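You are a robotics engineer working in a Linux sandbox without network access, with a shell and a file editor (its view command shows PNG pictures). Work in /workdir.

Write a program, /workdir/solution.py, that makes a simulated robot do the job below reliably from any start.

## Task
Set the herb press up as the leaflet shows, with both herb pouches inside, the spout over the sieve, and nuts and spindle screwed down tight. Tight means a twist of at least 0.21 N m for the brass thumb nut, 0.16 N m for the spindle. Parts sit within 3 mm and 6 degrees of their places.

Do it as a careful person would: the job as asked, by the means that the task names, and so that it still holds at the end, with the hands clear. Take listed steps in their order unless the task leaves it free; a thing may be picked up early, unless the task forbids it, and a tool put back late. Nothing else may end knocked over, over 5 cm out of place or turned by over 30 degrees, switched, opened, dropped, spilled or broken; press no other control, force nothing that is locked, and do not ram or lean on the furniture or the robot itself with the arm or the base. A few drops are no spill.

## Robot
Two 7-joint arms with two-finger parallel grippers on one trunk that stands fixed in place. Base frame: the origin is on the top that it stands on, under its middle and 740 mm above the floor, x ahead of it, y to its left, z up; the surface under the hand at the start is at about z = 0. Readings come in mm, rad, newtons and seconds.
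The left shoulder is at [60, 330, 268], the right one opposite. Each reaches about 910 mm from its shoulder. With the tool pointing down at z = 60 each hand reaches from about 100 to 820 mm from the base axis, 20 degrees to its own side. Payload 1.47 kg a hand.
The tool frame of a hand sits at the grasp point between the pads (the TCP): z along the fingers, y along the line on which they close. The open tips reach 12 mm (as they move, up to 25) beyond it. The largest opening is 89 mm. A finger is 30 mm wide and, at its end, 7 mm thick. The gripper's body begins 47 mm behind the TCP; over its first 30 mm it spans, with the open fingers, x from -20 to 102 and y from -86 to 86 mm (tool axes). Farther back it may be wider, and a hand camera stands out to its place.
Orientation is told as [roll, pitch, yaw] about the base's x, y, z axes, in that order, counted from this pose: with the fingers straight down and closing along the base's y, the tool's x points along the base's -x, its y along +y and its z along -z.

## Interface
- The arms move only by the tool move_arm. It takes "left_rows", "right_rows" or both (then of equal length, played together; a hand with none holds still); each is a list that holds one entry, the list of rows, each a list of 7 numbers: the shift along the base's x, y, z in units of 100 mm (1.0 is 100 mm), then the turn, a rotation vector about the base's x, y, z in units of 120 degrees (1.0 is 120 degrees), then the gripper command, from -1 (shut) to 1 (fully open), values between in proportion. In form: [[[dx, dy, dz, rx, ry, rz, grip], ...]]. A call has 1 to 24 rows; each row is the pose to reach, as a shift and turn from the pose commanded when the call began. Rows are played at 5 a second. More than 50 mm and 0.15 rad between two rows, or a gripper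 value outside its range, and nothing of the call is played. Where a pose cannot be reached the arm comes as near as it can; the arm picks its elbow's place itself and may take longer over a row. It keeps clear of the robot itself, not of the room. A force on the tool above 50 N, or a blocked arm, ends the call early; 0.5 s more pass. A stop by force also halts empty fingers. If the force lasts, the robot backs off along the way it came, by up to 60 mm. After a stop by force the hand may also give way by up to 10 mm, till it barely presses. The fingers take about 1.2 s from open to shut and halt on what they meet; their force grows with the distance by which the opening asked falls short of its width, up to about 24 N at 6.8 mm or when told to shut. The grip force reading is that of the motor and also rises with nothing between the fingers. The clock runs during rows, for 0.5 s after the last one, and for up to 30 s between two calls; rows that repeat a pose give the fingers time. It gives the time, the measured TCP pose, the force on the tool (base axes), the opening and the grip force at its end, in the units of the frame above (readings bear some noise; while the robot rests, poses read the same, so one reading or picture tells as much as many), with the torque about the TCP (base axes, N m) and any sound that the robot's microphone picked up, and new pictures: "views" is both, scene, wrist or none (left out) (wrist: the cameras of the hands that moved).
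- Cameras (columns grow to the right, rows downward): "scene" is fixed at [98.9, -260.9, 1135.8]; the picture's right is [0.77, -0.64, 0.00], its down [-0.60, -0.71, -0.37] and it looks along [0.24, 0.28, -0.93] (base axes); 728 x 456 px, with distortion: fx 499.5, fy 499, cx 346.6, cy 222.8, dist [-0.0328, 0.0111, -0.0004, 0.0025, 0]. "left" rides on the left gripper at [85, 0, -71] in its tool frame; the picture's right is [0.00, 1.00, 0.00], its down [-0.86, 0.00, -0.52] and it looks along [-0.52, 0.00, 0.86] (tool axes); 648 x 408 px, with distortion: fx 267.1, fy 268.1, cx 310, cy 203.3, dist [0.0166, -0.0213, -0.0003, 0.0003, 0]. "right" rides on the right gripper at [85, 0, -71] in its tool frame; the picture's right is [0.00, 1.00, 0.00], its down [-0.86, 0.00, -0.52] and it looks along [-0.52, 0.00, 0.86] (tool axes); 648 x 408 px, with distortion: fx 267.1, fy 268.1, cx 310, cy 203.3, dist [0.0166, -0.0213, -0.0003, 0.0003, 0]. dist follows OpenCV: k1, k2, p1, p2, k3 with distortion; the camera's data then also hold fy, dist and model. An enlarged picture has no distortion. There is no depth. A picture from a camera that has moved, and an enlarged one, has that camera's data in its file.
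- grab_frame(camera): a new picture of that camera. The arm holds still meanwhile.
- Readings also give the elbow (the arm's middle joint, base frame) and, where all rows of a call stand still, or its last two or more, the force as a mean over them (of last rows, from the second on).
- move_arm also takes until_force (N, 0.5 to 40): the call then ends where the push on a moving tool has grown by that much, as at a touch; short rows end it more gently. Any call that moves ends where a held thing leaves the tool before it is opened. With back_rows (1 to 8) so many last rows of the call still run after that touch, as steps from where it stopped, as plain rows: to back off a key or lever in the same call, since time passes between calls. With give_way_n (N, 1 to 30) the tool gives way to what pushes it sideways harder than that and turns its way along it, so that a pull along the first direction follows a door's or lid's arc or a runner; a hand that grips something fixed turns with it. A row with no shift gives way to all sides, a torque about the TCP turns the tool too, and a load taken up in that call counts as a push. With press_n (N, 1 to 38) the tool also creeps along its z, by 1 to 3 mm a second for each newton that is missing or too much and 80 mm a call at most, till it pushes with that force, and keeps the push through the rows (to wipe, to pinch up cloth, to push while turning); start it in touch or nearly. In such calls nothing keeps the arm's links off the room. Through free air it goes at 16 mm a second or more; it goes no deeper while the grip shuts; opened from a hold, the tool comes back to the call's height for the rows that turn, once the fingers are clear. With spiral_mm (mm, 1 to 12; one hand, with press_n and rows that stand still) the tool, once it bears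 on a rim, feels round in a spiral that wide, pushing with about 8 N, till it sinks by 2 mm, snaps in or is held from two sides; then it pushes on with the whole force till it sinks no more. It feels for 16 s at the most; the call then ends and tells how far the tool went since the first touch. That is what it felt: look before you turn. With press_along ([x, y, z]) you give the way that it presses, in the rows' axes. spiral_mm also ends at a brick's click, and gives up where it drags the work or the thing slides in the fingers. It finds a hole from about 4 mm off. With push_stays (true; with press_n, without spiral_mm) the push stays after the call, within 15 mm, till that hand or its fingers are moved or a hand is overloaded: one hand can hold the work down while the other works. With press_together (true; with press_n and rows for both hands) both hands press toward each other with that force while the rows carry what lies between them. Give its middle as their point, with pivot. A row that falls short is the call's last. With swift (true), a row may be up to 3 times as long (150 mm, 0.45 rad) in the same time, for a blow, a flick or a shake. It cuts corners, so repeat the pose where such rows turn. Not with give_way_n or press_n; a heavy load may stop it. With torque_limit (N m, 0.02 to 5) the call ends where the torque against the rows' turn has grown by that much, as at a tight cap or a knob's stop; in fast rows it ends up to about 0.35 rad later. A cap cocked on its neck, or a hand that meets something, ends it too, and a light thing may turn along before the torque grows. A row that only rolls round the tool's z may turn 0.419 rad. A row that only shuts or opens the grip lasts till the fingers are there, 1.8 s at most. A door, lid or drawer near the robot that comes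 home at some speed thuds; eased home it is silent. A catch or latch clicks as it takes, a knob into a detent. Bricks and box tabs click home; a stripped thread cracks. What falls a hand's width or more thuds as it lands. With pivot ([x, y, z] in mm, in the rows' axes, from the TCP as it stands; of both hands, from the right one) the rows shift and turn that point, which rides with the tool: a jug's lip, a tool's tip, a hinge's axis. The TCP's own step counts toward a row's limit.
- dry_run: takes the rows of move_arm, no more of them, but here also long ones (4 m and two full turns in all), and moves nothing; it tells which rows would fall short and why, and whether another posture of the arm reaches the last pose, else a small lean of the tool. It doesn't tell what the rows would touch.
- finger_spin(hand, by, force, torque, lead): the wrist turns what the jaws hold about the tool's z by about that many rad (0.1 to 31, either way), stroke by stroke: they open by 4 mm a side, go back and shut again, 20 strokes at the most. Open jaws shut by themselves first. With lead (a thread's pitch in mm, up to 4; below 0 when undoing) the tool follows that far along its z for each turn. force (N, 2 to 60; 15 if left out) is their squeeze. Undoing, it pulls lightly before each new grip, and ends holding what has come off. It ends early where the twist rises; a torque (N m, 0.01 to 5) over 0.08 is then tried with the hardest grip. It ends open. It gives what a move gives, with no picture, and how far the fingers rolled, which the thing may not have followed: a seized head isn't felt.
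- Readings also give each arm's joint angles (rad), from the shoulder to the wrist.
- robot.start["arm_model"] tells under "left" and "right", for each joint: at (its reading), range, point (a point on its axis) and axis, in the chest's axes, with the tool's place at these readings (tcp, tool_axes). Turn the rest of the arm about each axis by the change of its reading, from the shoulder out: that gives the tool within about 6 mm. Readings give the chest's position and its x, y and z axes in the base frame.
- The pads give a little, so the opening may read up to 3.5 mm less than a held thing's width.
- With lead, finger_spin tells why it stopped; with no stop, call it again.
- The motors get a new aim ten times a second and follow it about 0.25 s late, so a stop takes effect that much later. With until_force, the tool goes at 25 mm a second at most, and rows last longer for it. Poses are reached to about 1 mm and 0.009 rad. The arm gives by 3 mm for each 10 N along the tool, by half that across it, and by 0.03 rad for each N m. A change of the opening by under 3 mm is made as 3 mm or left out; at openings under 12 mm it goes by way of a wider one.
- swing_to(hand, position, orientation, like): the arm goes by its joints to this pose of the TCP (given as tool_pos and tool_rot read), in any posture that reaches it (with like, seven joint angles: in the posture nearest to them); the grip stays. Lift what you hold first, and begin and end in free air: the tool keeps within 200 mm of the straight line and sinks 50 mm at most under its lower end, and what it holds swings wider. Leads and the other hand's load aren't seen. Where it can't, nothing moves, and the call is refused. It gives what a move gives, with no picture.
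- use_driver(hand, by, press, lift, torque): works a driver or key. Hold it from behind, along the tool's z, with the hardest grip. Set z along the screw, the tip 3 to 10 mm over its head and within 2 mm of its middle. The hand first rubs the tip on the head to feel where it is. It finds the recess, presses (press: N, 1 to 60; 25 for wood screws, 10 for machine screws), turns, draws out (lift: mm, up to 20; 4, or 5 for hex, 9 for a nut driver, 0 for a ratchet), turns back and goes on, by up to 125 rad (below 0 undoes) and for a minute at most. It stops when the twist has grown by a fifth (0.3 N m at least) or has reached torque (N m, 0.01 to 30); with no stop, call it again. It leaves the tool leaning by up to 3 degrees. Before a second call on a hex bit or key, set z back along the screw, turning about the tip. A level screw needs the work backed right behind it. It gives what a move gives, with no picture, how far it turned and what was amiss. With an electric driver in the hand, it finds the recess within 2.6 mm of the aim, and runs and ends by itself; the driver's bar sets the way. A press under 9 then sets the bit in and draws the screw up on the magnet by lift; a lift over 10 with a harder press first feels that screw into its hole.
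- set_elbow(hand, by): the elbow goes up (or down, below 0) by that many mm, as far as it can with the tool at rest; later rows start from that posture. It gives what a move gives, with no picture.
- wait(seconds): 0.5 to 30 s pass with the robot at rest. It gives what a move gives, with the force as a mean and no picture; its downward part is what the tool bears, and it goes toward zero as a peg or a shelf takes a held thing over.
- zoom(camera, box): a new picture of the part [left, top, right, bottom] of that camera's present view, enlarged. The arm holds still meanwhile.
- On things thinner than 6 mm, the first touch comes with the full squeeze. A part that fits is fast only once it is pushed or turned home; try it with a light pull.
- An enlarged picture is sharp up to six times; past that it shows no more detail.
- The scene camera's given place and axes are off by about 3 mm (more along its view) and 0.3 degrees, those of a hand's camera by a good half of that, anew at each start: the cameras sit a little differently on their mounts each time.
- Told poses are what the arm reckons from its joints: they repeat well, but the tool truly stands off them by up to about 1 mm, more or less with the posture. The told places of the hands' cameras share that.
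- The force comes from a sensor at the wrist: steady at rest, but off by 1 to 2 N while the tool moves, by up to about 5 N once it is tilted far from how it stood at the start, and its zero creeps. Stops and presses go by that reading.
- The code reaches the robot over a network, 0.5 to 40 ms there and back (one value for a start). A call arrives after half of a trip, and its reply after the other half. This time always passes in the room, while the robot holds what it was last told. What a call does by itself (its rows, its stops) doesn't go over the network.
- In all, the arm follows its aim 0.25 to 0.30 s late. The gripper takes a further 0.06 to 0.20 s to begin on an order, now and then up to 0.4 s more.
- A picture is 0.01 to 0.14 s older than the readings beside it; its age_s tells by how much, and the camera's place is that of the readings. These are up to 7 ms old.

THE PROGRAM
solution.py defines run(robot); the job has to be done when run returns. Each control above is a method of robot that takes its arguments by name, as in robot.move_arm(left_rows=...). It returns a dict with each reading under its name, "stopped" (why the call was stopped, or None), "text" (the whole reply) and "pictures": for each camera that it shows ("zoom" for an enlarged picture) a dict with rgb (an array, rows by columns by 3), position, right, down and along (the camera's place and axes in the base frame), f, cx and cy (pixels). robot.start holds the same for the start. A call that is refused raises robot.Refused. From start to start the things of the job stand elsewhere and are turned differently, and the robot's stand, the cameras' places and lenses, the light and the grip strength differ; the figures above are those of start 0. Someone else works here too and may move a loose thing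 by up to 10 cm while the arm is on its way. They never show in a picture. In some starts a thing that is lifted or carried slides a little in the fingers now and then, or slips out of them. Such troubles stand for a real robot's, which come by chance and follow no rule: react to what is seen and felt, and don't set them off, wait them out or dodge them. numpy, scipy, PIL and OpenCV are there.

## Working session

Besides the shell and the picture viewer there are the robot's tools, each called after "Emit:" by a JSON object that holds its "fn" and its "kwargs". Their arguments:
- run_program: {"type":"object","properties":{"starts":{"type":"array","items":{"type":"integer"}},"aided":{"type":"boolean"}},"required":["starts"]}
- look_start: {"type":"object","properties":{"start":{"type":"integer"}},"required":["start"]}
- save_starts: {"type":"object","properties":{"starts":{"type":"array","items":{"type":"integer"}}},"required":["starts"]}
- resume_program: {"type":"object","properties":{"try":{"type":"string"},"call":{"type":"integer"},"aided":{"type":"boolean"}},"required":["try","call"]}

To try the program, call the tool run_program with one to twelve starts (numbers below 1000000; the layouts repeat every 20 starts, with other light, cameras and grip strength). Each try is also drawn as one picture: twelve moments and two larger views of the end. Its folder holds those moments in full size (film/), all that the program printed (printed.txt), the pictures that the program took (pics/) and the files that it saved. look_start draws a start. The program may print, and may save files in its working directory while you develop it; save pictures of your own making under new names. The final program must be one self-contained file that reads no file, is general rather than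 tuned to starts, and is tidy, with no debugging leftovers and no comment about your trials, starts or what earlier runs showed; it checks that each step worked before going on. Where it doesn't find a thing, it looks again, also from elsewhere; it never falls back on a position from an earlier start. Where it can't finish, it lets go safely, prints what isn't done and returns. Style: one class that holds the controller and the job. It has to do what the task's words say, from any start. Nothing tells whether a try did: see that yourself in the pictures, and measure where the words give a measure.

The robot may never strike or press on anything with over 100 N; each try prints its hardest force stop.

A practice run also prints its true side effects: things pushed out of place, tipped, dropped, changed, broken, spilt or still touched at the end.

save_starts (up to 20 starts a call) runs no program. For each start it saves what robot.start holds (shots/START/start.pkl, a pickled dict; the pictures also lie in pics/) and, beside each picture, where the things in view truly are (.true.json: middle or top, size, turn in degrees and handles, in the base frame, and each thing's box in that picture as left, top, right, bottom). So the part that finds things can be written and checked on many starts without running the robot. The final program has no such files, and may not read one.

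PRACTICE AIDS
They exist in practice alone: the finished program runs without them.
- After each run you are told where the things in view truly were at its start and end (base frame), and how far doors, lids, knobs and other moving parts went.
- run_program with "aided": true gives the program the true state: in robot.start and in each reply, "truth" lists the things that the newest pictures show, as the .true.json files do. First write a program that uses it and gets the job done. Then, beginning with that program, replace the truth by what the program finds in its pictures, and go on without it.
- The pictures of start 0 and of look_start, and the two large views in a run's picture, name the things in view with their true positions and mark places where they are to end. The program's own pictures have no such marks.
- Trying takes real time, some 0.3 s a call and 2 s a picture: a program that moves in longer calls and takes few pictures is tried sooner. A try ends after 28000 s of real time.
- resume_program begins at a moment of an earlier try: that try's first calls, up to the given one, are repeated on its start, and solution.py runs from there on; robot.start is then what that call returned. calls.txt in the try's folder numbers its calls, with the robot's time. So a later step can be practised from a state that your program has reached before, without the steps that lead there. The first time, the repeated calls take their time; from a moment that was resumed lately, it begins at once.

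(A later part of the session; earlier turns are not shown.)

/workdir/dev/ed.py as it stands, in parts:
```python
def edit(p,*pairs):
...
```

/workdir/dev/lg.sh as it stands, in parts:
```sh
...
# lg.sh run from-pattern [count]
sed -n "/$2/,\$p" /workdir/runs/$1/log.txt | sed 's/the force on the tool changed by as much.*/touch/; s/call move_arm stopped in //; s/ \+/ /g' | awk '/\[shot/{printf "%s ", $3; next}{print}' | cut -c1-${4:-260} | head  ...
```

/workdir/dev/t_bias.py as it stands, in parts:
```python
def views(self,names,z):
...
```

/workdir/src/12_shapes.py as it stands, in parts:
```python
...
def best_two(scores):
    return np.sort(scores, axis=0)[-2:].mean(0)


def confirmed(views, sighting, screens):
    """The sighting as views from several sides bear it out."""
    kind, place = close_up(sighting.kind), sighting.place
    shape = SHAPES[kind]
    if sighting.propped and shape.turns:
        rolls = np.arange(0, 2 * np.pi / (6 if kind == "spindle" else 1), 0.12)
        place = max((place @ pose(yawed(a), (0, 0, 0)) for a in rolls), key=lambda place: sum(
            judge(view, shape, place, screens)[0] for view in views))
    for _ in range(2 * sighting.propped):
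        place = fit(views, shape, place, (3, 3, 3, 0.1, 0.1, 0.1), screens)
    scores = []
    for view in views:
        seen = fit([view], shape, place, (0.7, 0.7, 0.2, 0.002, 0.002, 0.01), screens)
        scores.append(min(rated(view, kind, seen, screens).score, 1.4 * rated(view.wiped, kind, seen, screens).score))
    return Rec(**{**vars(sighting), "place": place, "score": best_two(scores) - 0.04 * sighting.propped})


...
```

Emit:
{"fn": "run_program", "kwargs": {"starts": [64,65,66,67,68,69,70,71,72,73,74,75], "aided": true}}

```text
start 64: the program ran to its end; ended at 1525 s after 809 calls; force stops 0; side effects: none; picture: runs/027_start64/film.png
truly, at the start (base frame, mm): white beaker middle [513.0, 263.0, 18.0], turned -100.0 degrees; red sieve middle [425.0, 308.0, 11.0], turned -168.0 degrees; drip pan middle [378.0, 213.0, 12.0], turned -88.0 degrees; drain disc middle [506.0, 160.0, 5.0], turned -51.0 degrees; perforated sleeve middle [648.0, 80.0, 31.0], turned -28.0 degrees; herb pouch middle [176.0, -2.0, 10.0], turned -17.0 degrees; herb pouch middle [179.0, 209.0, 10.0], turned 81.0 degrees; white plunger middle [410.0, -277.0, 18.0], turned 74.0 degrees; green crossbar middle [332.0, -394.0, 8.0], turned -158.0 degrees; brass thumb nut middle [486.0, -245.0, 38.0], turned 90.0 degrees; brass thumb nut middle [486.0, -295.0, 38.0], turned 90.0 degrees; spindle middle [143.0, -238.0, 23.0], turned 94.0 degrees; press frame middle [369.0, -60.0, 95.0], turned -90.0 degrees; press leaflet middle [633.0, -316.0, 133.0], turned -88.0 degrees
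truly, at the end (base frame, mm): white beaker middle [318.0, -60.0, 33.0], turned -20.0 degrees; red sieve middle [318.0, -59.0, 52.0], turned 132.0 degrees; drip pan middle [380.0, -60.0, 78.0], turned -91.0 degrees; drain disc middle [396.0, -60.0, 74.0], turned -73.0 degrees; perforated sleeve middle [396.0, -60.0, 101.0], turned -28.0 degrees; herb pouch middle [396.0, -59.0, 109.0], turned 98.0 degrees; white plunger middle [396.0, -60.0, 137.0], turned 94.0 degrees; green crossbar middle [375.0, -339.0, 14.0], turned -109.0 degrees; brass thumb nut middle [486.0, -245.0, 38.0], turned 90.0 degrees; brass thumb nut middle [486.0, -295.0, 38.0], turned 90.0 degrees; spindle middle [143.0, -238.0, 23.0], turned 94.0 degrees; press leaflet middle [633.0, -316.0, 133.0], turned -88.0 degrees; press frame middle [369.0, -60.0, 95.0], turned -90.0 degrees
Not done: crossbar, nut 1, nut 2, spindle (the crossbar was not found) 4130

start 65: the program ran to its end; ended at 186 s after 119 calls; force stops 0; side effects: none; picture: runs/027_start65/film.png
truly, at the start (base frame, mm): white beaker middle [198.0, 30.0, 18.0], turned -123.0 degrees; red sieve middle [263.0, 135.0, 11.0], turned 97.0 degrees; drip pan middle [572.0, 8.0, 12.0], turned 104.0 degrees; drain disc middle [522.0, 325.0, 5.0], turned -146.0 degrees; perforated sleeve middle [388.0, 122.0, 31.0], turned 178.0 degrees; herb pouch middle [493.0, 176.0, 10.0], turned 106.0 degrees; herb pouch middle [196.0, 306.0, 10.0], turned 155.0 degrees; white plunger middle [187.0, -108.0, 18.0], turned -51.0 degrees; green crossbar middle [256.0, -296.0, 8.0], turned 5.0 degrees; brass thumb nut middle [486.0, -245.0, 38.0], turned 90.0 degrees; brass thumb nut middle [486.0, -295.0, 38.0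], turned 90.0 degrees; spindle middle [385.0, -376.0, 23.0], turned -2.0 degrees; press frame middle [369.0, -60.0, 95.0], turned -90.0 degrees; press leaflet middle [637.0, -294.0, 133.0], turned -90.0 degrees
truly, at the end (base frame, mm): white beaker middle [318.0, -60.0, 33.0], turned 76.0 degrees; red sieve middle [318.0, -60.0, 52.0], turned 97.0 degrees; drip pan middle [398.0, -66.0, 81.0], turned -91.0 degrees; drain disc middle [522.0, 325.0, 5.0], turned -146.0 degrees; perforated sleeve middle [388.0, 122.0, 31.0], turned 178.0 degrees; herb pouch middle [493.0, 176.0, 10.0], turned 106.0 degrees; herb pouch middle [196.0, 306.0, 10.0], turned 155.0 degrees; white plunger middle [187.0, -108.0, 18.0], turned -51.0 degrees; green crossbar middle [256.0, -296.0, 8.0], turned 5.0 degrees; brass thumb nut middle [486.0, -245.0, 38.0], turned 90.0 degrees; brass thumb nut middle [486.0, -295.0, 38.0], turned 90.0 degrees; spindle middle [385.0, -376.0, 23.0], turned -2.0 degrees; press frame middle [369.0, -60.0, 95.0], turned -90.0 degrees; press leaflet middle [637.0, -294.0, 133.0], turned -90.0 degrees
^^^^^^^^^^^^^^^^^^^^^^^^^
  File "solution.py", line 644, in overlaps
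    rays = apply(sighting.place, SHAPES[sighting.kind].patch[0]) - sighting.eye
                                                                   ^^^^^^^^^^^^
AttributeError: 'types.SimpleNamespace' object has no attribute 'eye'
 772

start 66: the program ran to its end; ended at 414 s after 231 calls; force stops 0; side effects: none; picture: runs/027_start66/film.png
truly, at the start (base frame, mm): white beaker middle [346.0, 281.0, 18.0], turned -79.0 degrees; red sieve middle [208.0, 30.0, 11.0], turned -28.0 degrees; drip pan middle [335.0, 126.0, 12.0], turned 101.0 degrees; drain disc middle [115.0, 172.0, 5.0], turned 49.0 degrees; perforated sleeve middle [346.0, -221.0, 31.0], turned 95.0 degrees; herb pouch middle [423.0, 289.0, 10.0], turned -87.0 degrees; herb pouch middle [510.0, 159.0, 10.0], turned 177.0 degrees; white plunger middle [192.0, -119.0, 18.0], turned 156.0 degrees; green crossbar middle [303.0, -319.0, 8.0], turned -172.0 degrees; brass thumb nut middle [486.0, -245.0, 38.0], turned 90.0 degrees; brass thumb nut middle [485.0, -295.0, 38.0], turned 97.0 degrees; spindle middle [503.0, -8.0, 23.0], turned 162.0 degrees; press frame middle [369.0, -60.0, 95.0], turned -90.0 degrees; press leaflet middle [637.0, -353.0, 133.0], turned -91.0 degrees
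truly, at the end (base frame, mm): white beaker middle [317.0, -60.0, 33.0], turned 81.0 degrees; red sieve middle [317.0, -60.0, 52.0], turned -8.0 degrees; drip pan middle [380.0, -59.0, 78.0], turned -91.0 degrees; drain disc middle [377.0, -74.0, 86.0], turned 51.0 degrees; perforated sleeve middle [346.0, -221.0, 31.0], turned 95.0 degrees; herb pouch middle [423.0, 289.0, 10.0], turned -87.0 degrees; herb pouch middle [510.0, 159.0, 10.0], turned 177.0 degrees; white plunger middle [192.0, -119.0, 18.0], turned 156.0 degrees; green crossbar middle [303.0, -319.0, 8.0], turned -172.0 degrees; brass thumb nut middle [486.0, -245.0, 38.0], turned 90.0 degrees; brass thumb nut middle [485.0, -295.0, 38.0], turned 97.0 degrees; spindle middle [503.0, -8.0, 23.0], turned 162.0 degrees; press leaflet middle [637.0, -353.0, 133.0], turned -91.0 degrees; press frame middle [369.0, -60.0, 95.0], turned -90.0 degrees; blue header sign middle [491.0, -685.0, 47.0], turned -90.0 degrees; stepped side middle [421.0, -689.0, 76.0], turned 0.0 degrees
^^^^^^^^^^^^^^^^^^^^^^^^^
  File "solution.py", line 644, in overlaps
    rays = apply(sighting.place, SHAPES[sighting.kind].patch[0]) - sighting.eye
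                                                                   ^^^^^^^^^^^^
AttributeError: 'types.SimpleNamespace' object has no attribute 'eye'
 1254

start 67: the program ran to its end; ended at 385 s after 170 calls; force stops 0; side effects: none; picture: runs/027_start67/film.png
truly, at the start (base frame, mm): white beaker middle [203.0, -142.0, 18.0], turned -153.0 degrees; red sieve middle [238.0, 287.0, 11.0], turned 172.0 degrees; drip pan middle [416.0, 132.0, 12.0], turned -49.0 degrees; drain disc middle [246.0, 121.0, 5.0], turned -63.0 degrees; perforated sleeve middle [146.0, 106.0, 31.0], turned -143.0 degrees; herb pouch middle [430.0, 284.0, 10.0], turned 173.0 degrees; herb pouch middle [564.0, 188.0, 10.0], turned -152.0 degrees; white plunger middle [177.0, -324.0, 18.0], turned 15.0 degrees; green crossbar middle [343.0, -223.0, 8.0], turned -178.0 degrees; brass thumb nut middle [486.0, -245.0, 38.0], turned 90.0 degrees; brass thumb nut middle [486.0, -295.0, 38.0], turned 90.0 degrees; spindle middle [588.0, -12.0, 23.0], turned -162.0 degrees; press frame middle [369.0, -60.0, 95.0], turned -90.0 degrees; press leaflet middle [636.0, -346.0, 133.0], turned -92.0 degrees
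truly, at the end (base frame, mm): white beaker middle [317.0, -61.0, 33.0], turned 7.0 degrees; red sieve middle [326.0, -27.0, 38.0], turned 172.0 degrees; drip pan middle [416.0, 132.0, 12.0], turned -49.0 degrees; drain disc middle [246.0, 121.0, 5.0], turned -63.0 degrees; perforated sleeve middle [146.0, 106.0, 31.0], turned -143.0 degrees; herb pouch middle [430.0, 284.0, 10.0], turned 173.0 degrees; herb pouch middle [564.0, 188.0, 10.0], turned -152.0 degrees; white plunger middle [177.0, -324.0, 18.0], turned 15.0 degrees; green crossbar middle [343.0, -223.0, 8.0], turned -178.0 degrees; brass thumb nut middle [486.0, -245.0, 38.0], turned 90.0 degrees; brass thumb nut middle [486.0, -295.0, 38.0], turned 90.0 degrees; spindle middle [588.0, -12.0, 23.0], turned -162.0 degrees; press frame middle [369.0, -60.0, 95.0], turned -90.0 degrees; press leaflet middle [636.0, -346.0, 133.0], turned -92.0 degrees; stepped side middle [421.0, -689.0, 76.0], turned 0.0 degrees; blue header sign middle [491.0, -685.0, 47.0], turned -90.0 degrees
^^^^^^^^^^^^^^^^^^^^^^^^^
  File "solution.py", line 644, in overlaps
    rays = apply(sighting.place, SHAPES[sighting.kind].patch[0]) - sighting.eye
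                                                                   ^^^^^^^^^^^^
AttributeError: 'types.SimpleNamespace' object has no attribute 'eye'
 1197

start 68: the program ran to its end; ended at 420 s after 268 calls; force stops 0; side effects: none; picture: runs/027_start68/film.png
truly, at the start (base frame, mm): white beaker middle [342.0, 345.0, 18.0], turned 179.0 degrees; drip pan middle [323.0, 146.0, 12.0], turned -11.0 degrees; drain disc middle [268.0, 304.0, 5.0], turned 101.0 degrees; perforated sleeve middle [437.0, 158.0, 31.0], turned 156.0 degrees; herb pouch middle [597.0, 79.0, 10.0], turned -118.0 degrees; herb pouch middle [161.0, 82.0, 10.0], turned 5.0 degrees; green crossbar middle [326.0, -458.0, 8.0], turned 67.0 degrees; brass thumb nut middle [436.0, -295.0, 38.0], turned 90.0 degrees; brass thumb nut middle [436.0, -345.0, 38.0], turned 90.0 degrees; spindle middle [448.0, -38.0, 23.0], turned 172.0 degrees; press frame middle [319.0, -110.0, 95.0], turned -90.0 degrees; press leaflet middle [585.0, -383.0, 133.0], turned -89.0 degrees
truly, at the end (base frame, mm): white beaker middle [267.0, -111.0, 33.0], turned 132.0 degrees; red sieve middle [268.0, -110.0, 52.0], turned -87.0 degrees; drip pan middle [331.0, -110.0, 78.0], turned -91.0 degrees; drain disc middle [305.0, -102.0, 95.0], turned 45.0 degrees; perforated sleeve middle [437.0, 158.0, 31.0], turned 156.0 degrees; herb pouch middle [597.0, 79.0, 10.0], turned -118.0 degrees; herb pouch middle [161.0, 82.0, 10.0], turned 5.0 degrees; white plunger middle [86.0, -100.0, 18.0], turned -143.0 degrees; green crossbar middle [326.0, -458.0, 8.0], turned 67.0 degrees; brass thumb nut middle [436.0, -295.0, 38.0], turned 90.0 degrees; brass thumb nut middle [436.0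, -345.0, 38.0], turned 90.0 degrees; spindle middle [448.0, -38.0, 23.0], turned 172.0 degrees; press frame middle [319.0, -110.0, 95.0], turned -90.0 degrees; press leaflet middle [585.0, -383.0, 133.0], turned -89.0 degrees
^^^^^^^^^^^^^^^^^^^^^^^^^
  File "solution.py", line 644, in overlaps
    rays = apply(sighting.place, SHAPES[sighting.kind].patch[0]) - sighting.eye
                                                                   ^^^^^^^^^^^^
AttributeError: 'types.SimpleNamespace' object has no attribute 'eye'
 1254

start 69: the program ran to its end; ended at 355 s after 229 calls; force stops 0; side effects: none; picture: runs/027_start69/film.png
truly, at the start (base frame, mm): white beaker middle [123.0, 49.0, 18.0], turned -99.0 degrees; red sieve middle [338.0, 365.0, 11.0], turned 60.0 degrees; drip pan middle [286.0, 196.0, 12.0], turned -84.0 degrees; drain disc middle [93.0, 155.0, 5.0], turned -45.0 degrees; perforated sleeve middle [411.0, 141.0, 31.0], turned 137.0 degrees; herb pouch middle [415.0, 28.0, 10.0], turned -36.0 degrees; herb pouch middle [537.0, 134.0, 10.0], turned -94.0 degrees; white plunger middle [101.0, -36.0, 18.0], turned 33.0 degrees; green crossbar middle [233.0, -240.0, 8.0], turned -163.0 degrees; brass thumb nut middle [386.0, -195.0, 38.0], turned 90.0 degrees; brass thumb nut middle [386.0, -245.0, 38.0], turned 90.0 degrees; spindle middle [369.0, -372.0, 23.0], turned -28.0 degrees; press leaflet middle [536.0, -276.0, 133.0], turned -91.0 degrees; press frame middle [269.0, -10.0, 95.0], turned -90.0 degrees
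truly, at the end (base frame, mm): white beaker middle [217.0, -10.0, 33.0], turned 101.0 degrees; red sieve middle [217.0, -10.0, 52.0], turned -41.0 degrees; drip pan middle [281.0, -10.0, 78.0], turned -91.0 degrees; drain disc middle [296.0, -10.0, 75.0], turned -45.0 degrees; perforated sleeve middle [295.0, -10.0, 101.0], turned 97.0 degrees; herb pouch middle [426.0, 25.0, 10.0], turned -32.0 degrees; herb pouch middle [385.0, 65.0, 24.0], turned 53.0 degrees; white plunger middle [101.0, -36.0, 18.0], turned 33.0 degrees; green crossbar middle [233.0, -240.0, 8.0], turned -163.0 degrees; brass thumb nut middle [386.0, -195.0, 38.0], turned 90.0 degrees; brass thumb nut middle [386.0, -245.0, 38.0], turned 90.0 degrees; press frame middle [269.0, -10.0, 95.0], turned -90.0 degrees; press leaflet middle [536.0, -276.0, 133.0], turned -91.0 degrees
^^^^^^^^^^^^^^^^^^^^^^^^^
  File "solution.py", line 644, in overlaps
    rays = apply(sighting.place, SHAPES[sighting.kind].patch[0]) - sighting.eye
                                                                   ^^^^^^^^^^^^
AttributeError: 'types.SimpleNamespace' object has no attribute 'eye'
 1089

start 70: the program ran to its end; ended at 799 s after 339 calls; force stops 0; side effects: none; picture: runs/027_start70/film.png
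truly, at the start (base frame, mm): white beaker middle [427.0, 262.0, 18.0], turned -105.0 degrees; red sieve middle [123.0, 201.0, 11.0], turned -124.0 degrees; drip pan middle [297.0, 194.0, 12.0], turned -71.0 degrees; drain disc middle [275.0, 359.0, 5.0], turned -38.0 degrees; perforated sleeve middle [425.0, 133.0, 31.0], turned -70.0 degrees; herb pouch middle [523.0, 205.0, 10.0], turned -72.0 degrees; herb pouch middle [616.0, 270.0, 10.0], turned -155.0 degrees; white plunger middle [206.0, -234.0, 18.0], turned -119.0 degrees; green crossbar middle [142.0, 20.0, 8.0], turned 116.0 degrees; brass thumb nut middle [436.0, -195.0, 38.0], turned 90.0 degrees; brass thumb nut middle [436.0, -245.0, 38.0], turned 90.0 degrees; spindle middle [288.0, -380.0, 23.0], turned -137.0 degrees; press frame middle [319.0, -10.0, 95.0], turned -90.0 degrees; press leaflet middle [578.0, -250.0, 133.0], turned -93.0 degrees
truly, at the end (base frame, mm): white beaker middle [268.0, -10.0, 33.0], turned -145.0 degrees; red sieve middle [267.0, -10.0, 52.0], turned 132.0 degrees; drip pan middle [593.0, 214.0, 19.0], turned -84.0 degrees; drain disc middle [275.0, 359.0, 5.0], turned -38.0 degrees; perforated sleeve middle [404.0, 132.0, 31.0], turned -25.0 degrees; herb pouch middle [525.0, 212.0, 10.0], turned -66.0 degrees; herb pouch middle [639.0, 284.0, 10.0], turned -138.0 degrees; white plunger middle [206.0, -234.0, 18.0], turned -119.0 degrees; green crossbar middle [142.0, 20.0, 8.0], turned 116.0 degrees; brass thumb nut middle [436.0, -195.0, 38.0], turned 90.0 degrees; brass thumb nut middle [436.0, -245.0, 38.0], turned 90.0 degrees; spindle middle [288.0, -380.0, 23.0], turned -137.0 degrees; press leaflet middle [578.0, -250.0, 133.0], turned -93.0 degrees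; press frame middle [319.0, -10.0, 95.0], turned -90.0 degrees
^^^^^^^^^^^^^^^^^^^^^^^^^
  File "solution.py", line 644, in overlaps
    rays = apply(sighting.place, SHAPES[sighting.kind].patch[0]) - sighting.eye
                                                                   ^^^^^^^^^^^^
AttributeError: 'types.SimpleNamespace' object has no attribute 'eye'
 2422

start 71: the program ran to its end; ended at 326 s after 179 calls; force stops 0; side effects: none; picture: runs/027_start71/film.png
truly, at the start (base frame, mm): white beaker middle [444.0, 113.0, 18.0], turned -135.0 degrees; red sieve middle [115.0, -1.0, 11.0], turned -53.0 degrees; drip pan middle [277.0, 84.0, 12.0], turned -62.0 degrees; drain disc middle [234.0, 235.0, 5.0], turned 12.0 degrees; perforated sleeve middle [570.0, 8.0, 31.0], turned -116.0 degrees; herb pouch middle [469.0, -124.0, 10.0], turned -103.0 degrees; herb pouch middle [334.0, 331.0, 10.0], turned 117.0 degrees; white plunger middle [129.0, -216.0, 18.0], turned -116.0 degrees; green crossbar middle [232.0, -315.0, 8.0], turned -72.0 degrees; brass thumb nut middle [386.0, -295.0, 38.0], turned 90.0 degrees; brass thumb nut middle [386.0, -345.0, 38.0], turned 90.0 degrees; spindle middle [356.0, -431.0, 23.0], turned 13.0 degrees; press frame middle [269.0, -110.0, 95.0], turned -90.0 degrees; press leaflet middle [525.0, -400.0, 133.0], turned -89.0 degrees
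truly, at the end (base frame, mm): white beaker middle [217.0, -111.0, 33.0], turned -35.0 degrees; red sieve middle [217.0, -111.0, 52.0], turned 107.0 degrees; drip pan middle [259.0, -127.0, 82.0], turned -88.0 degrees; drain disc middle [234.0, 235.0, 5.0], turned 12.0 degrees; perforated sleeve middle [570.0, 8.0, 31.0], turned -116.0 degrees; herb pouch middle [469.0, -124.0, 10.0], turned -103.0 degrees; herb pouch middle [334.0, 331.0, 10.0], turned 117.0 degrees; white plunger middle [129.0, -216.0, 18.0], turned -116.0 degrees; green crossbar middle [232.0, -315.0, 8.0], turned -72.0 degrees; brass thumb nut middle [386.0, -295.0, 38.0], turned 90.0 degrees; brass thumb nut middle [386.0, -345.0, 38.0], turned 90.0 degrees; spindle middle [356.0, -431.0, 23.0], turned 13.0 degrees; press frame middle [269.0, -110.0, 95.0], turned -90.0 degrees; press leaflet middle [525.0, -400.0, 133.0], turned -89.0 degrees
^^^^^^^^^^^^^^^^^^^^^^^^^
  File "solution.py", line 644, in overlaps
    rays = apply(sighting.place, SHAPES[sighting.kind].patch[0]) - sighting.eye
                                                                   ^^^^^^^^^^^^
AttributeError: 'types.SimpleNamespace' object has no attribute 'eye'
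 1255

start 72: the program ran to its end; ended at 119 s after 80 calls; force stops 0; side effects: none; picture: runs/027_start72/film.png
truly, at the start (base frame, mm): white beaker middle [674.0, 48.0, 18.0], turned 86.0 degrees; red sieve middle [272.0, 204.0, 11.0], turned -32.0 degrees; drip pan middle [395.0, 99.0, 12.0], turned -83.0 degrees; drain disc middle [123.0, 148.0, 5.0], turned 127.0 degrees; perforated sleeve middle [524.0, 27.0, 31.0], turned 142.0 degrees; herb pouch middle [353.0, 275.0, 10.0], turned -149.0 degrees; herb pouch middle [612.0, 245.0, 10.0], turned 29.0 degrees; white plunger middle [284.0, -223.0, 18.0], turned -113.0 degrees; green crossbar middle [350.0, -317.0, 8.0], turned 17.0 degrees; brass thumb nut middle [486.0, -245.0, 38.0], turned 90.0 degrees; brass thumb nut middle [486.0, -295.0, 38.0], turned 90.0 degrees; spindle middle [486.0, -350.0, 48.0], turned 90.0 degrees; press frame middle [369.0, -60.0, 95.0], turned -90.0 degrees; press leaflet middle [648.0, -320.0, 133.0], turned -91.0 degrees
truly, at the end (base frame, mm): white beaker middle [318.0, -37.0, 37.0], turned 42.0 degrees; red sieve middle [272.0, 204.0, 11.0], turned -32.0 degrees; drip pan middle [395.0, 99.0, 12.0], turned -83.0 degrees; drain disc middle [123.0, 148.0, 5.0], turned 127.0 degrees; perforated sleeve middle [524.0, 27.0, 31.0], turned 142.0 degrees; herb pouch middle [353.0, 275.0, 10.0], turned -149.0 degrees; herb pouch middle [612.0, 245.0, 10.0], turned 29.0 degrees; white plunger middle [284.0, -223.0, 18.0], turned -113.0 degrees; green crossbar middle [350.0, -317.0, 8.0], turned 17.0 degrees; brass thumb nut middle [486.0, -245.0, 38.0], turned 90.0 degrees; brass thumb nut middle [486.0, -295.0, 38.0], turned 90.0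 degrees; spindle middle [486.0, -350.0, 48.0], turned 90.0 degrees; press frame middle [369.0, -60.0, 95.0], turned -90.0 degrees
^^^^^^^^^^^^^^^^^^^^^^^^^
  File "solution.py", line 644, in overlaps
    rays = apply(sighting.place, SHAPES[sighting.kind].patch[0]) - sighting.eye
                                                                   ^^^^^^^^^^^^
AttributeError: 'types.SimpleNamespace' object has no attribute 'eye'
 422

start 73: the program ran to its end; ended at 1354 s after 774 calls; force stops 0; side effects: none; picture: runs/027_start73/film.png
truly, at the start (base frame, mm): white beaker middle [497.0, 112.0, 18.0], turned -66.0 degrees; red sieve middle [77.0, 153.0, 11.0], turned 121.0 degrees; drip pan middle [349.0, 250.0, 12.0], turned -40.0 degrees; perforated sleeve middle [513.0, 211.0, 31.0], turned -116.0 degrees; herb pouch middle [501.0, 335.0, 10.0], turned 165.0 degrees; herb pouch middle [441.0, 410.0, 10.0], turned -32.0 degrees; white plunger middle [165.0, 165.0, 18.0], turned -27.0 degrees; green crossbar middle [266.0, -263.0, 8.0], turned 3.0 degrees; brass thumb nut middle [436.0, -145.0, 38.0], turned 90.0 degrees; brass thumb nut middle [436.0, -195.0, 38.0], turned 90.0 degrees; spindle middle [322.0, -147.0, 23.0], turned -9.0 degrees; press frame middle [318.0, 40.0, 95.0], turned -90.0 degrees; press leaflet middle [584.0, -221.0, 133.0], turned -94.0 degrees
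truly, at the end (base frame, mm): white beaker middle [267.0, 40.0, 33.0], turned 114.0 degrees; red sieve middle [268.0, 40.0, 52.0], turned -155.0 degrees; drip pan middle [330.0, 40.0, 78.0], turned -90.0 degrees; perforated sleeve middle [346.0, 40.0, 101.0], turned -136.0 degrees; herb pouch middle [347.0, 39.0, 89.0], turned 109.0 degrees; herb pouch middle [346.0, 39.0, 109.0], turned 113.0 degrees; white plunger middle [346.0, 39.0, 137.0], turned -68.0 degrees; green crossbar middle [346.0, 41.0, 173.0], turned -90.0 degrees; brass thumb nut middle [141.0, 329.0, 8.0], turned 131.0 degrees; brass thumb nut middle [346.0, -28.0, 189.0], turned 145.0 degrees; spindle middle [322.0, -147.0, 23.0], turned -9.0 degrees; press frame middle [318.0, 40.0, 95.0], turned -90.0 degrees; press leaflet middle [584.0, -221.0, 133.0], turned -94.0 degrees
Not done: nut 2, spindle (no arm can take it) 4133

start 74: the program ran to its end; ended at 220 s after 143 calls; force stops 0; side effects: none; picture: runs/027_start74/film.png
truly, at the start (base frame, mm): white beaker middle [255.0, 230.0, 18.0], turned -109.0 degrees; red sieve middle [164.0, -18.0, 11.0], turned 168.0 degrees; drip pan middle [362.0, 171.0, 12.0], turned -10.0 degrees; drain disc middle [486.0, 253.0, 5.0], turned 63.0 degrees; perforated sleeve middle [583.0, -34.0, 31.0], turned -24.0 degrees; herb pouch middle [563.0, 127.0, 10.0], turned -142.0 degrees; herb pouch middle [515.0, 342.0, 10.0], turned -99.0 degrees; white plunger middle [285.0, -255.0, 18.0], turned -1.0 degrees; green crossbar middle [400.0, -320.0, 8.0], turned 100.0 degrees; brass thumb nut middle [486.0, -245.0, 38.0], turned 90.0 degrees; brass thumb nut middle [486.0, -295.0, 38.0], turned 90.0 degrees; spindle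 middle [483.0, -500.0, 23.0], turned -105.0 degrees; press frame middle [369.0, -60.0, 95.0], turned -90.0 degrees; press leaflet middle [643.0, -325.0, 133.0], turned -89.0 degrees
truly, at the end (base frame, mm): white beaker middle [318.0, -60.0, 33.0], turned 91.0 degrees; red sieve middle [318.0, -60.0, 52.0], turned 129.0 degrees; drip pan middle [381.0, -59.0, 78.0], turned -91.0 degrees; drain disc middle [442.0, 13.0, 20.0], turned 10.0 degrees; perforated sleeve middle [583.0, -34.0, 31.0], turned -24.0 degrees; herb pouch middle [563.0, 127.0, 10.0], turned -142.0 degrees; herb pouch middle [515.0, 342.0, 10.0], turned -99.0 degrees; white plunger middle [285.0, -255.0, 18.0], turned -1.0 degrees; green crossbar middle [400.0, -320.0, 8.0], turned 100.0 degrees; brass thumb nut middle [486.0, -245.0, 38.0], turned 90.0 degrees; brass thumb nut middle [486.0, -295.0, 38.0], turned 90.0 degrees; spindle middle [483.0, -500.0, 23.0], turned -105.0 degrees; press frame middle [369.0, -60.0, 95.0], turned -90.0 degrees; press leaflet middle [643.0, -325.0, 133.0], turned -89.0 degrees
^^^^^^^^^^^^^^^^^^^^^^^^^
  File "solution.py", line 644, in overlaps
    rays = apply(sighting.place, SHAPES[sighting.kind].patch[0]) - sighting.eye
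                                                                   ^^^^^^^^^^^^
AttributeError: 'types.SimpleNamespace' object has no attribute 'eye'
 719

start 75: the program ran to its end; ended at 554 s after 363 calls; force stops 0; side effects: none; picture: runs/027_start75/film.png
truly, at the start (base frame, mm): white beaker middle [380.0, 74.0, 18.0], turned 63.0 degrees; red sieve middle [577.0, -65.0, 11.0], turned 178.0 degrees; drip pan middle [482.0, 247.0, 12.0], turned 75.0 degrees; drain disc middle [248.0, 286.0, 5.0], turned 83.0 degrees; perforated sleeve middle [502.0, -56.0, 31.0], turned -99.0 degrees; herb pouch middle [449.0, 128.0, 10.0], turned -88.0 degrees; herb pouch middle [275.0, 63.0, 10.0], turned 95.0 degrees; white plunger middle [172.0, -178.0, 18.0], turned -76.0 degrees; green crossbar middle [233.0, -422.0, 8.0], turned 70.0 degrees; brass thumb nut middle [436.0, -295.0, 38.0], turned 90.0 degrees; brass thumb nut middle [436.0, -345.0, 38.0], turned 90.0 degrees; spindle middle [358.0, -293.0, 23.0], turned 137.0 degrees; press frame middle [319.0, -110.0, 95.0], turned -90.0 degrees; press leaflet middle [599.0, -378.0, 133.0], turned -90.0 degrees
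truly, at the end (base frame, mm): white beaker middle [268.0, -110.0, 33.0], turned -46.0 degrees; red sieve middle [268.0, -110.0, 52.0], turned -162.0 degrees; drip pan middle [331.0, -110.0, 78.0], turned -89.0 degrees; drain disc middle [346.0, -110.0, 75.0], turned 23.0 degrees; perforated sleeve middle [346.0, -110.0, 101.0], turned -138.0 degrees; herb pouch middle [346.0, -110.0, 89.0], turned -130.0 degrees; herb pouch middle [346.0, -112.0, 109.0], turned 73.0 degrees; white plunger middle [366.0, -109.0, 150.0], turned 144.0 degrees; green crossbar middle [233.0, -422.0, 8.0], turned 70.0 degrees; brass thumb nut middle [436.0, -295.0, 38.0], turned 90.0 degrees; brass thumb nut middle [436.0, -345.0, 38.0], turned 90.0 degrees; spindle middle [358.0, -293.0, 23.0], turned 137.0 degrees; press frame middle [319.0, -110.0, 95.0], turned -90.0 degrees; press leaflet middle [599.0, -378.0, 133.0], turned -90.0 degrees
^^^^^^^^^^^^^^^^^^^^^^^^^
  File "solution.py", line 644, in overlaps
    rays = apply(sighting.place, SHAPES[sighting.kind].patch[0]) - sighting.eye
                                                                   ^^^^^^^^^^^^
AttributeError: 'types.SimpleNamespace' object has no attribute 'eye'
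 1621
```

```bash
cd /workdir; python - <<'EOF'
exec(open('/workdir/dev/ed.py').read())
edit('src/12_shapes.py',
('''    return Rec(**{**vars(sighting), "place": place, "score": best_two(scores) - 0.04 * sighting.propped})''',
'''    return Rec(kind=sighting.kind, place=place, eye=views[-1].camera[:3, 3], propped=sighting.propped,
               score=best_two(scores) - 0.04 * sighting.propped)'''))
EOF
for s in 64 70 73; do echo == $s; grep -h "DROP\|ERROR\|propped\|felt" runs/027_start$s/log.txt | sed 's/array//g; s/np.float64//g; s/  */ /g' | cut -c1-190 | head -32; done
```

```text
== 64
160 DROP pan ('way', ([ 42., 273., 226.])) [(([ -3., 233., 12.]), 0)]
160 ERROR pan test drop
178 propped [(([394., 176., 12.]), 0, 0.77, False), (([394., 174., 12.]), 0, 0.75, False), (([395., 175., 12.]), 0, 0.74, False)]
205 ERROR pan it does not show in the fingers
218 ERROR put down it does not show in the fingers
252 propped [(([305., 207., 12.]), 0, 0.8, False), (([305., 207., 12.]), 0, 0.78, False), (([305., 206., 12.]), 0, 0.75, False)]
365 ERROR pouch 1 the left arm was stopped on its way
384 propped [(([212., -23., 11.]), 0, 0.67, False), (([212., -22., 11.]), 0, 0.67, False), (([210., -23., 11.]), 0, 0.66, False)]
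434 felt True [-0.47 -0.76 -4.66]
509 felt True [ 0.15 -0.77 -4.66]
571 DROP crossbar ('way', ([ 5., -284., 158.])) [(([ -22., -280., 14.]), 90)]
571 ERROR crossbar test drop
586 propped [(([ 368., -338., 8.]), 0, 0.29, False), (([ 522., -293., 61.]), 75, 0.15, True), (([ 521., -292., 61.]), 90, 0.12, True)]
646 propped [(([ 522., -272., 45.]), 76, 0.25, True), (([ 519., -296., 61.]), 74, 0.2, True), (([ 509., -271., 58.]), 59, 0.16, True)]
688 propped [(([ 522., -292., 58.]), 103, 0.19, True), (([ 522., -391., 114.]), 33, 0.16, True), (([ 521., -271., 125.]), 89, 0.14, True)]
717 ERROR crossbar the crossbar was not found
739 propped [(([ 373., -341., 8.]), 0, 0.23, False), (([ 521., -401., 47.]), 60, 0.21, True), (([ 386., -301., 8.]), 0, 0.2, False)]
796 propped [(([ 372., -327., 8.]), 0, 0.27, False), (([ 520., -291., 58.]), 73, 0.24, True), (([ 522., -395., 44.]), 47, 0.16, True)]
841 propped [(([ 522., -284., 46.]), 60, 0.24, True), (([ 520., -284., 49.]), 49, 0.19, True), (([ 522., -272., 46.]), 62, 0.16, True)]
863 ERROR crossbar the crossbar was not found
883 propped [(([ 523., -277., 45.]), 45, 0.19, True), (([ 521., -283., 47.]), 61, 0.18, True), (([ 518., -269., 47.]), 61, 0.18, True)]
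924 propped [(([ 522., -401., 46.]), 58, 0.15, True), (([ 521., -398., 46.]), 75, 0.15, True), (([ 522., -265., 60.]), 45, 0.14, True)]
980 propped [(([ 522., -397., 47.]), 75, 0.24, True), (([ 515., -393., 56.]), 60, 0.24, True), (([ 381., -318., 8.]), 0, 0.2, False)]
1011 ERROR crossbar the crossbar was not found
1030 propped [(([ 518., -321., 125.]), 104, 0.12, True)]
1068 propped [(([ 523., -280., 46.]), 59, 0.27, True), (([ 522., -298., 47.]), 73, 0.25, True), (([ 522., -271., 46.]), 59, 0.2, True)]
1113 propped [(([ 522., -398., 123.]), 91, 0.13, True), (([ 513., -397., 79.]), 90, 0.12, True), (([ 522., -289., 61.]), 60, 0.11, True)]
1145 ERROR crossbar the crossbar was not found
1165 propped [(([ 523., -278., 45.]), 74, 0.24, True), (([ 511., -272., 55.]), 59, 0.21, True), (([ 523., -275., 44.]), 42, 0.18, True)]
1200 propped [(([ 523., -289., 46.]), 71, 0.32, True), (([ 376., -316., 8.]), 0, 0.23, False), (([ 356., -373., 8.]), 0, 0.2, False)]
1257 propped [(([ 522., -399., 45.]), 75, 0.2, True), (([ 522., -400., 44.]), 60, 0.19, True), (([ 521., -399., 45.]), 62, 0.17, True)]
1294 ERROR crossbar the crossbar was not found
== 70
154 DROP sieve [-28. 22. 9.] [(([-176., 66., 11.]), 180)]
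154 ERROR sieve test drop
185 propped [(([169., 57., 10.]), 180, 0.74, False), (([169., 56., 10.]), 180, 0.73, False), (([170., 54., 11.]), 0, 0.42, False)]
253 propped [(([ 358., -305., 11.]), 0, 0.84, False), (([ 360., -305., 11.]), 0, 0.84, False), (([ 359., -304., 11.]), 0, 0.84, False)]
328 DROP pan ('way', ([123., 182., 214.])) [(([248., 224., 19.]), 166)]
328 ERROR pan test drop
346 propped [(([597., 217., 12.]), 0, 0.35, False), (([595., 215., 12.]), 0, 0.34, False), (([588., 216., 36.]), 152, 0.3, True)]
418 propped [(([574., 214., 26.]), 150, 0.26, True), (([586., 217., 40.]), 152, 0.26, True), (([397., 115., 12.]), 0, 0.22, False)]
493 propped [(([589., 225., 54.]), 152, 0.34, True), (([595., 217., 12.]), 0, 0.32, False), (([401., 114., 12.]), 0, 0.25, False)]
530 ERROR pan the pan was not found
561 propped [(([594., 222., 51.]), 152, 0.34, True), (([595., 216., 12.]), 0, 0.31, False), (([393., 109., 12.]), 0, 0.27, False)]
640 propped [(([592., 223., 51.]), 151, 0.36, True), (([591., 227., 50.]), 152, 0.36, True), (([594., 218., 12.]), 0, 0.29, False)]
716 propped [(([595., 223., 51.]), 153, 0.36, True), (([592., 225., 55.]), 151, 0.35, True), (([595., 217., 12.]), 0, 0.35, False)]
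798 propped [(([594., 216., 25.]), 175, 0.51, True), (([597., 215., 28.]), 177, 0.45, True), (([597., 216., 40.]), 164, 0.37, True)]
== 73
79 ERROR beaker it is no longer where it was
91 propped [(([440., 61., 18.]), 0, 0.93, False), (([441., 61., 18.]), 0, 0.93, False), (([441., 61., 18.]), 0, 0.93, False)]
229 ERROR pan it does not show in the fingers
315 ERROR disc the left arm was stopped on its way
336 propped [(([310., 294., 4.]), 0, 0.89, False), (([309., 293., 4.]), 0, 0.89, False), (([310., 293., 4.]), 0, 0.89, False)]
458 felt True [ 0.84 0.1 -3.86]
493 DROP pouch 2 [23. 35. 18.] []
493 ERROR pouch 2 test drop
521 propped [(([346., 42., 134.]), 149, 0.39, True), (([345., 41., 134.]), 27, 0.39, True), (([346., 40., 131.]), 43, 0.38, True)]
580 propped [(([455., 245., 11.]), 0, 0.79, False), (([454., 244., 11.]), 0, 0.75, False), (([456., 243., 11.]), 0, 0.75, False)]
619 felt True [ 0.79 0.19 -4.16]
918 DROP nut 2 [-29. -23. 15.] [(([-205., 288., 8.]), 0), (([ 0., -69., 189.]), 0)]
918 ERROR nut 2 test drop
941 propped [(([343., 48., 195.]), 46, 0.1, True), (([397., 38., 105.]), 91, 0.08, True), (([364., 42., 169.]), 103, 0.07, True)]
984 propped [(([141., 329., 8.]), 0, 0.77, False), (([141., 330., 8.]), 0, 0.76, False), (([140., 331., 8.]), 0, 0.66, False)]
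984 ERROR nut 2 no arm can take it
1005 propped [(([394., 52., 105.]), 91, 0.14, True), (([391., 56., 105.]), 89, 0.11, True), (([391., 59., 104.]), 72, 0.11, True)]
1050 propped [(([141., 329., 8.]), 0, 0.76, False), (([141., 330., 8.]), 0, 0.76, False), (([141., 331., 8.]), 0, 0.75, False)]
1050 ERROR nut 2 no arm can take it
1067 propped [(([393., 88., 26.]), 90, 0.13, True), (([394., 89., 25.]), 90, 0.13, True), (([404., -25., 27.]), 98, 0.12, True)]
1122 propped [(([141., 329., 8.]), 0, 0.76, False), (([141., 330., 8.]), 0, 0.75, False), (([140., 331., 8.]), 0, 0.68, False)]
1122 ERROR nut 2 no arm can take it
1139 propped [(([389., 32., 105.]), 91, 0.15, True), (([397., 8., 27.]), 89, 0.14, True), (([397., 9., 28.]), 88, 0.13, True)]
1175 propped [(([141., 329., 8.]), 0, 0.74, False), (([141., 330., 8.]), 0, 0.72, False), (([140., 331., 8.]), 0, 0.55, False)]
1175 ERROR nut 2 no arm can take it
1190 propped [(([394., 85., 26.]), 78, 0.14, True), (([397., 89., 26.]), 91, 0.12, True), (([393., 87., 27.]), 79, 0.11, True)]
1232 propped [(([142., 329., 8.]), 0, 0.74, False), (([141., 331., 8.]), 0, 0.71, False), (([141., 331., 8.]), 180, 0.42, False)]
1232 ERROR nut 2 no arm can take it
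1248 propped [(([380., -13., 76.]), 76, 0.24, True), (([406., 6., 23.]), 88, 0.11, True), (([392., 19., 102.]), 90, 0.11, True)]
1290 propped [(([142., 329., 8.]), 0, 0.77, False), (([141., 331., 8.]), 0, 0.77, False), (([140., 329., 8.]), 180, 0.47, False)]
1290 ERROR nut 2 no arm can take it
1308 propped [(([407., 10., 69.]), 90, 0.14, True), (([395., 42., 107.]), 90, 0.14, True), (([388., 16., 105.]), 90, 0.13, True)]
```

```bash
cd /workdir; for s in 65 66 67 68 69 71 72 74 75; do echo == $s; grep -h "DROP\|ERROR\|propped" runs/027_start$s/log.txt | sed 's/array//g; s/np.float64//g; s/  */ /g' | grep -v "test drop" | cut -c1-170 | tail -4; done
```

```text
== 65
164 DROP pan [10. -6. 7.] [(([ 1., -6., 81.]), 4)]
186 propped [(([400., -67., 80.]), 4, 0.76, True), (([400., -67., 81.]), 176, 0.67, True), (([401., -64., 82.]), 164, 0.56, True)]
== 66
294 ERROR disc it is no longer where it was
320 propped [(([ 76., 164., 4.]), 0, 0.91, False), (([ 76., 163., 5.]), 0, 0.91, False), (([ 77., 163., 5.]), 0, 0.91, False)]
391 DROP disc [-18. -14. 6.] [(([-19., -14., 86.]), 31)]
414 propped [(([378., -73., 85.]), 31, 0.81, True), (([379., -73., 88.]), 26, 0.7, True), (([378., -74., 86.]), 44, 0.65, True)]
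== 67
283 ERROR sieve no arm can take it
332 propped [(([326., -27., 36.]), 75, 0.66, True), (([327., -17., 38.]), 105, 0.42, True), (([327., -32., 41.]), 92, 0.38, True)]
332 ERROR sieve no arm can take it
385 propped [(([326., -26., 35.]), 75, 0.68, True), (([326., -26., 35.]), 75, 0.67, True), (([327., -18., 37.]), 102, 0.49, True)]
== 68
103 DROP beaker [-29. 7. 3.] [(([-178., -23., 22.]), 90)]
130 propped [(([ 167., -135., 22.]), 90, 0.75, False), (([ 167., -135., 22.]), 90, 0.75, False), (([ 167., -134., 22.]), 90, 0.75, False)]
393 DROP disc [-37. 8. 8.] [(([-41., 9., 95.]), 0)]
420 propped [(([ 305., -103., 94.]), 0, 0.84, True), (([ 306., -103., 94.]), 26, 0.73, True), (([ 305., -103., 94.]), 27, 0.6, True)]
== 69
71 ERROR beaker it is no longer where it was
87 propped [(([160., 117., 18.]), 0, 0.95, False), (([160., 117., 18.]), 0, 0.95, False), (([160., 117., 18.]), 0, 0.95, False)]
329 DROP pouch 1 [25. 19. 6.] [(([131., 35., 10.]), 0), (([90., 75., 24.]), 90)]
355 propped [(([384., 64., 23.]), 90, 0.58, False), (([386., 65., 23.]), 90, 0.58, False), (([385., 66., 23.]), 90, 0.58, False)]
== 71
206 DROP pan [-32. -14. 6.] [(([-38., -17., 82.]), 0)]
242 propped [(([ 261., -125., 86.]), 5, 0.51, True), (([ 258., -126., 78.]), 176, 0.48, True), (([ 264., -124., 71.]), 40, 0.44, True)]
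326 propped [(([ 284., -140., 81.]), 0, 0.68, True), (([ 260., -125., 80.]), 177, 0.5, True), (([ 260., -124., 83.]), 164, 0.47, True)]
== 72
97 DROP beaker [16. 24. 23.] [(([-78., 24., 37.]), 0)]
118 propped [(([318., -38., 36.]), 0, 0.87, True), (([317., -40., 38.]), 11, 0.77, True), (([319., -35., 36.]), 9, 0.66, True)]
== 74
186 ERROR disc the left arm was stopped on its way
220 propped [(([442., 14., 17.]), 2, 0.84, True), (([442., 13., 16.]), 5, 0.79, True), (([442., 15., 23.]), 7, 0.7, True)]
== 75
91 DROP beaker [-23. 5. 9.] [(([-169., -4., 22.]), 90)]
110 propped [(([ 175., -114., 22.]), 90, 0.79, False), (([ 175., -113., 22.]), 90, 0.79, False), (([ 175., -114., 22.]), 90, 0.79, False)]
533 DROP plunger [22. -1. 5.] [(([ 20., 1., 150.]), 0)]
554 propped [(([ 365., -110., 150.]), 0, 0.76, True), (([ 365., -110., 150.]), 0, 0.75, True), (([ 364., -113., 150.]), 13, 0.54, True)]
```

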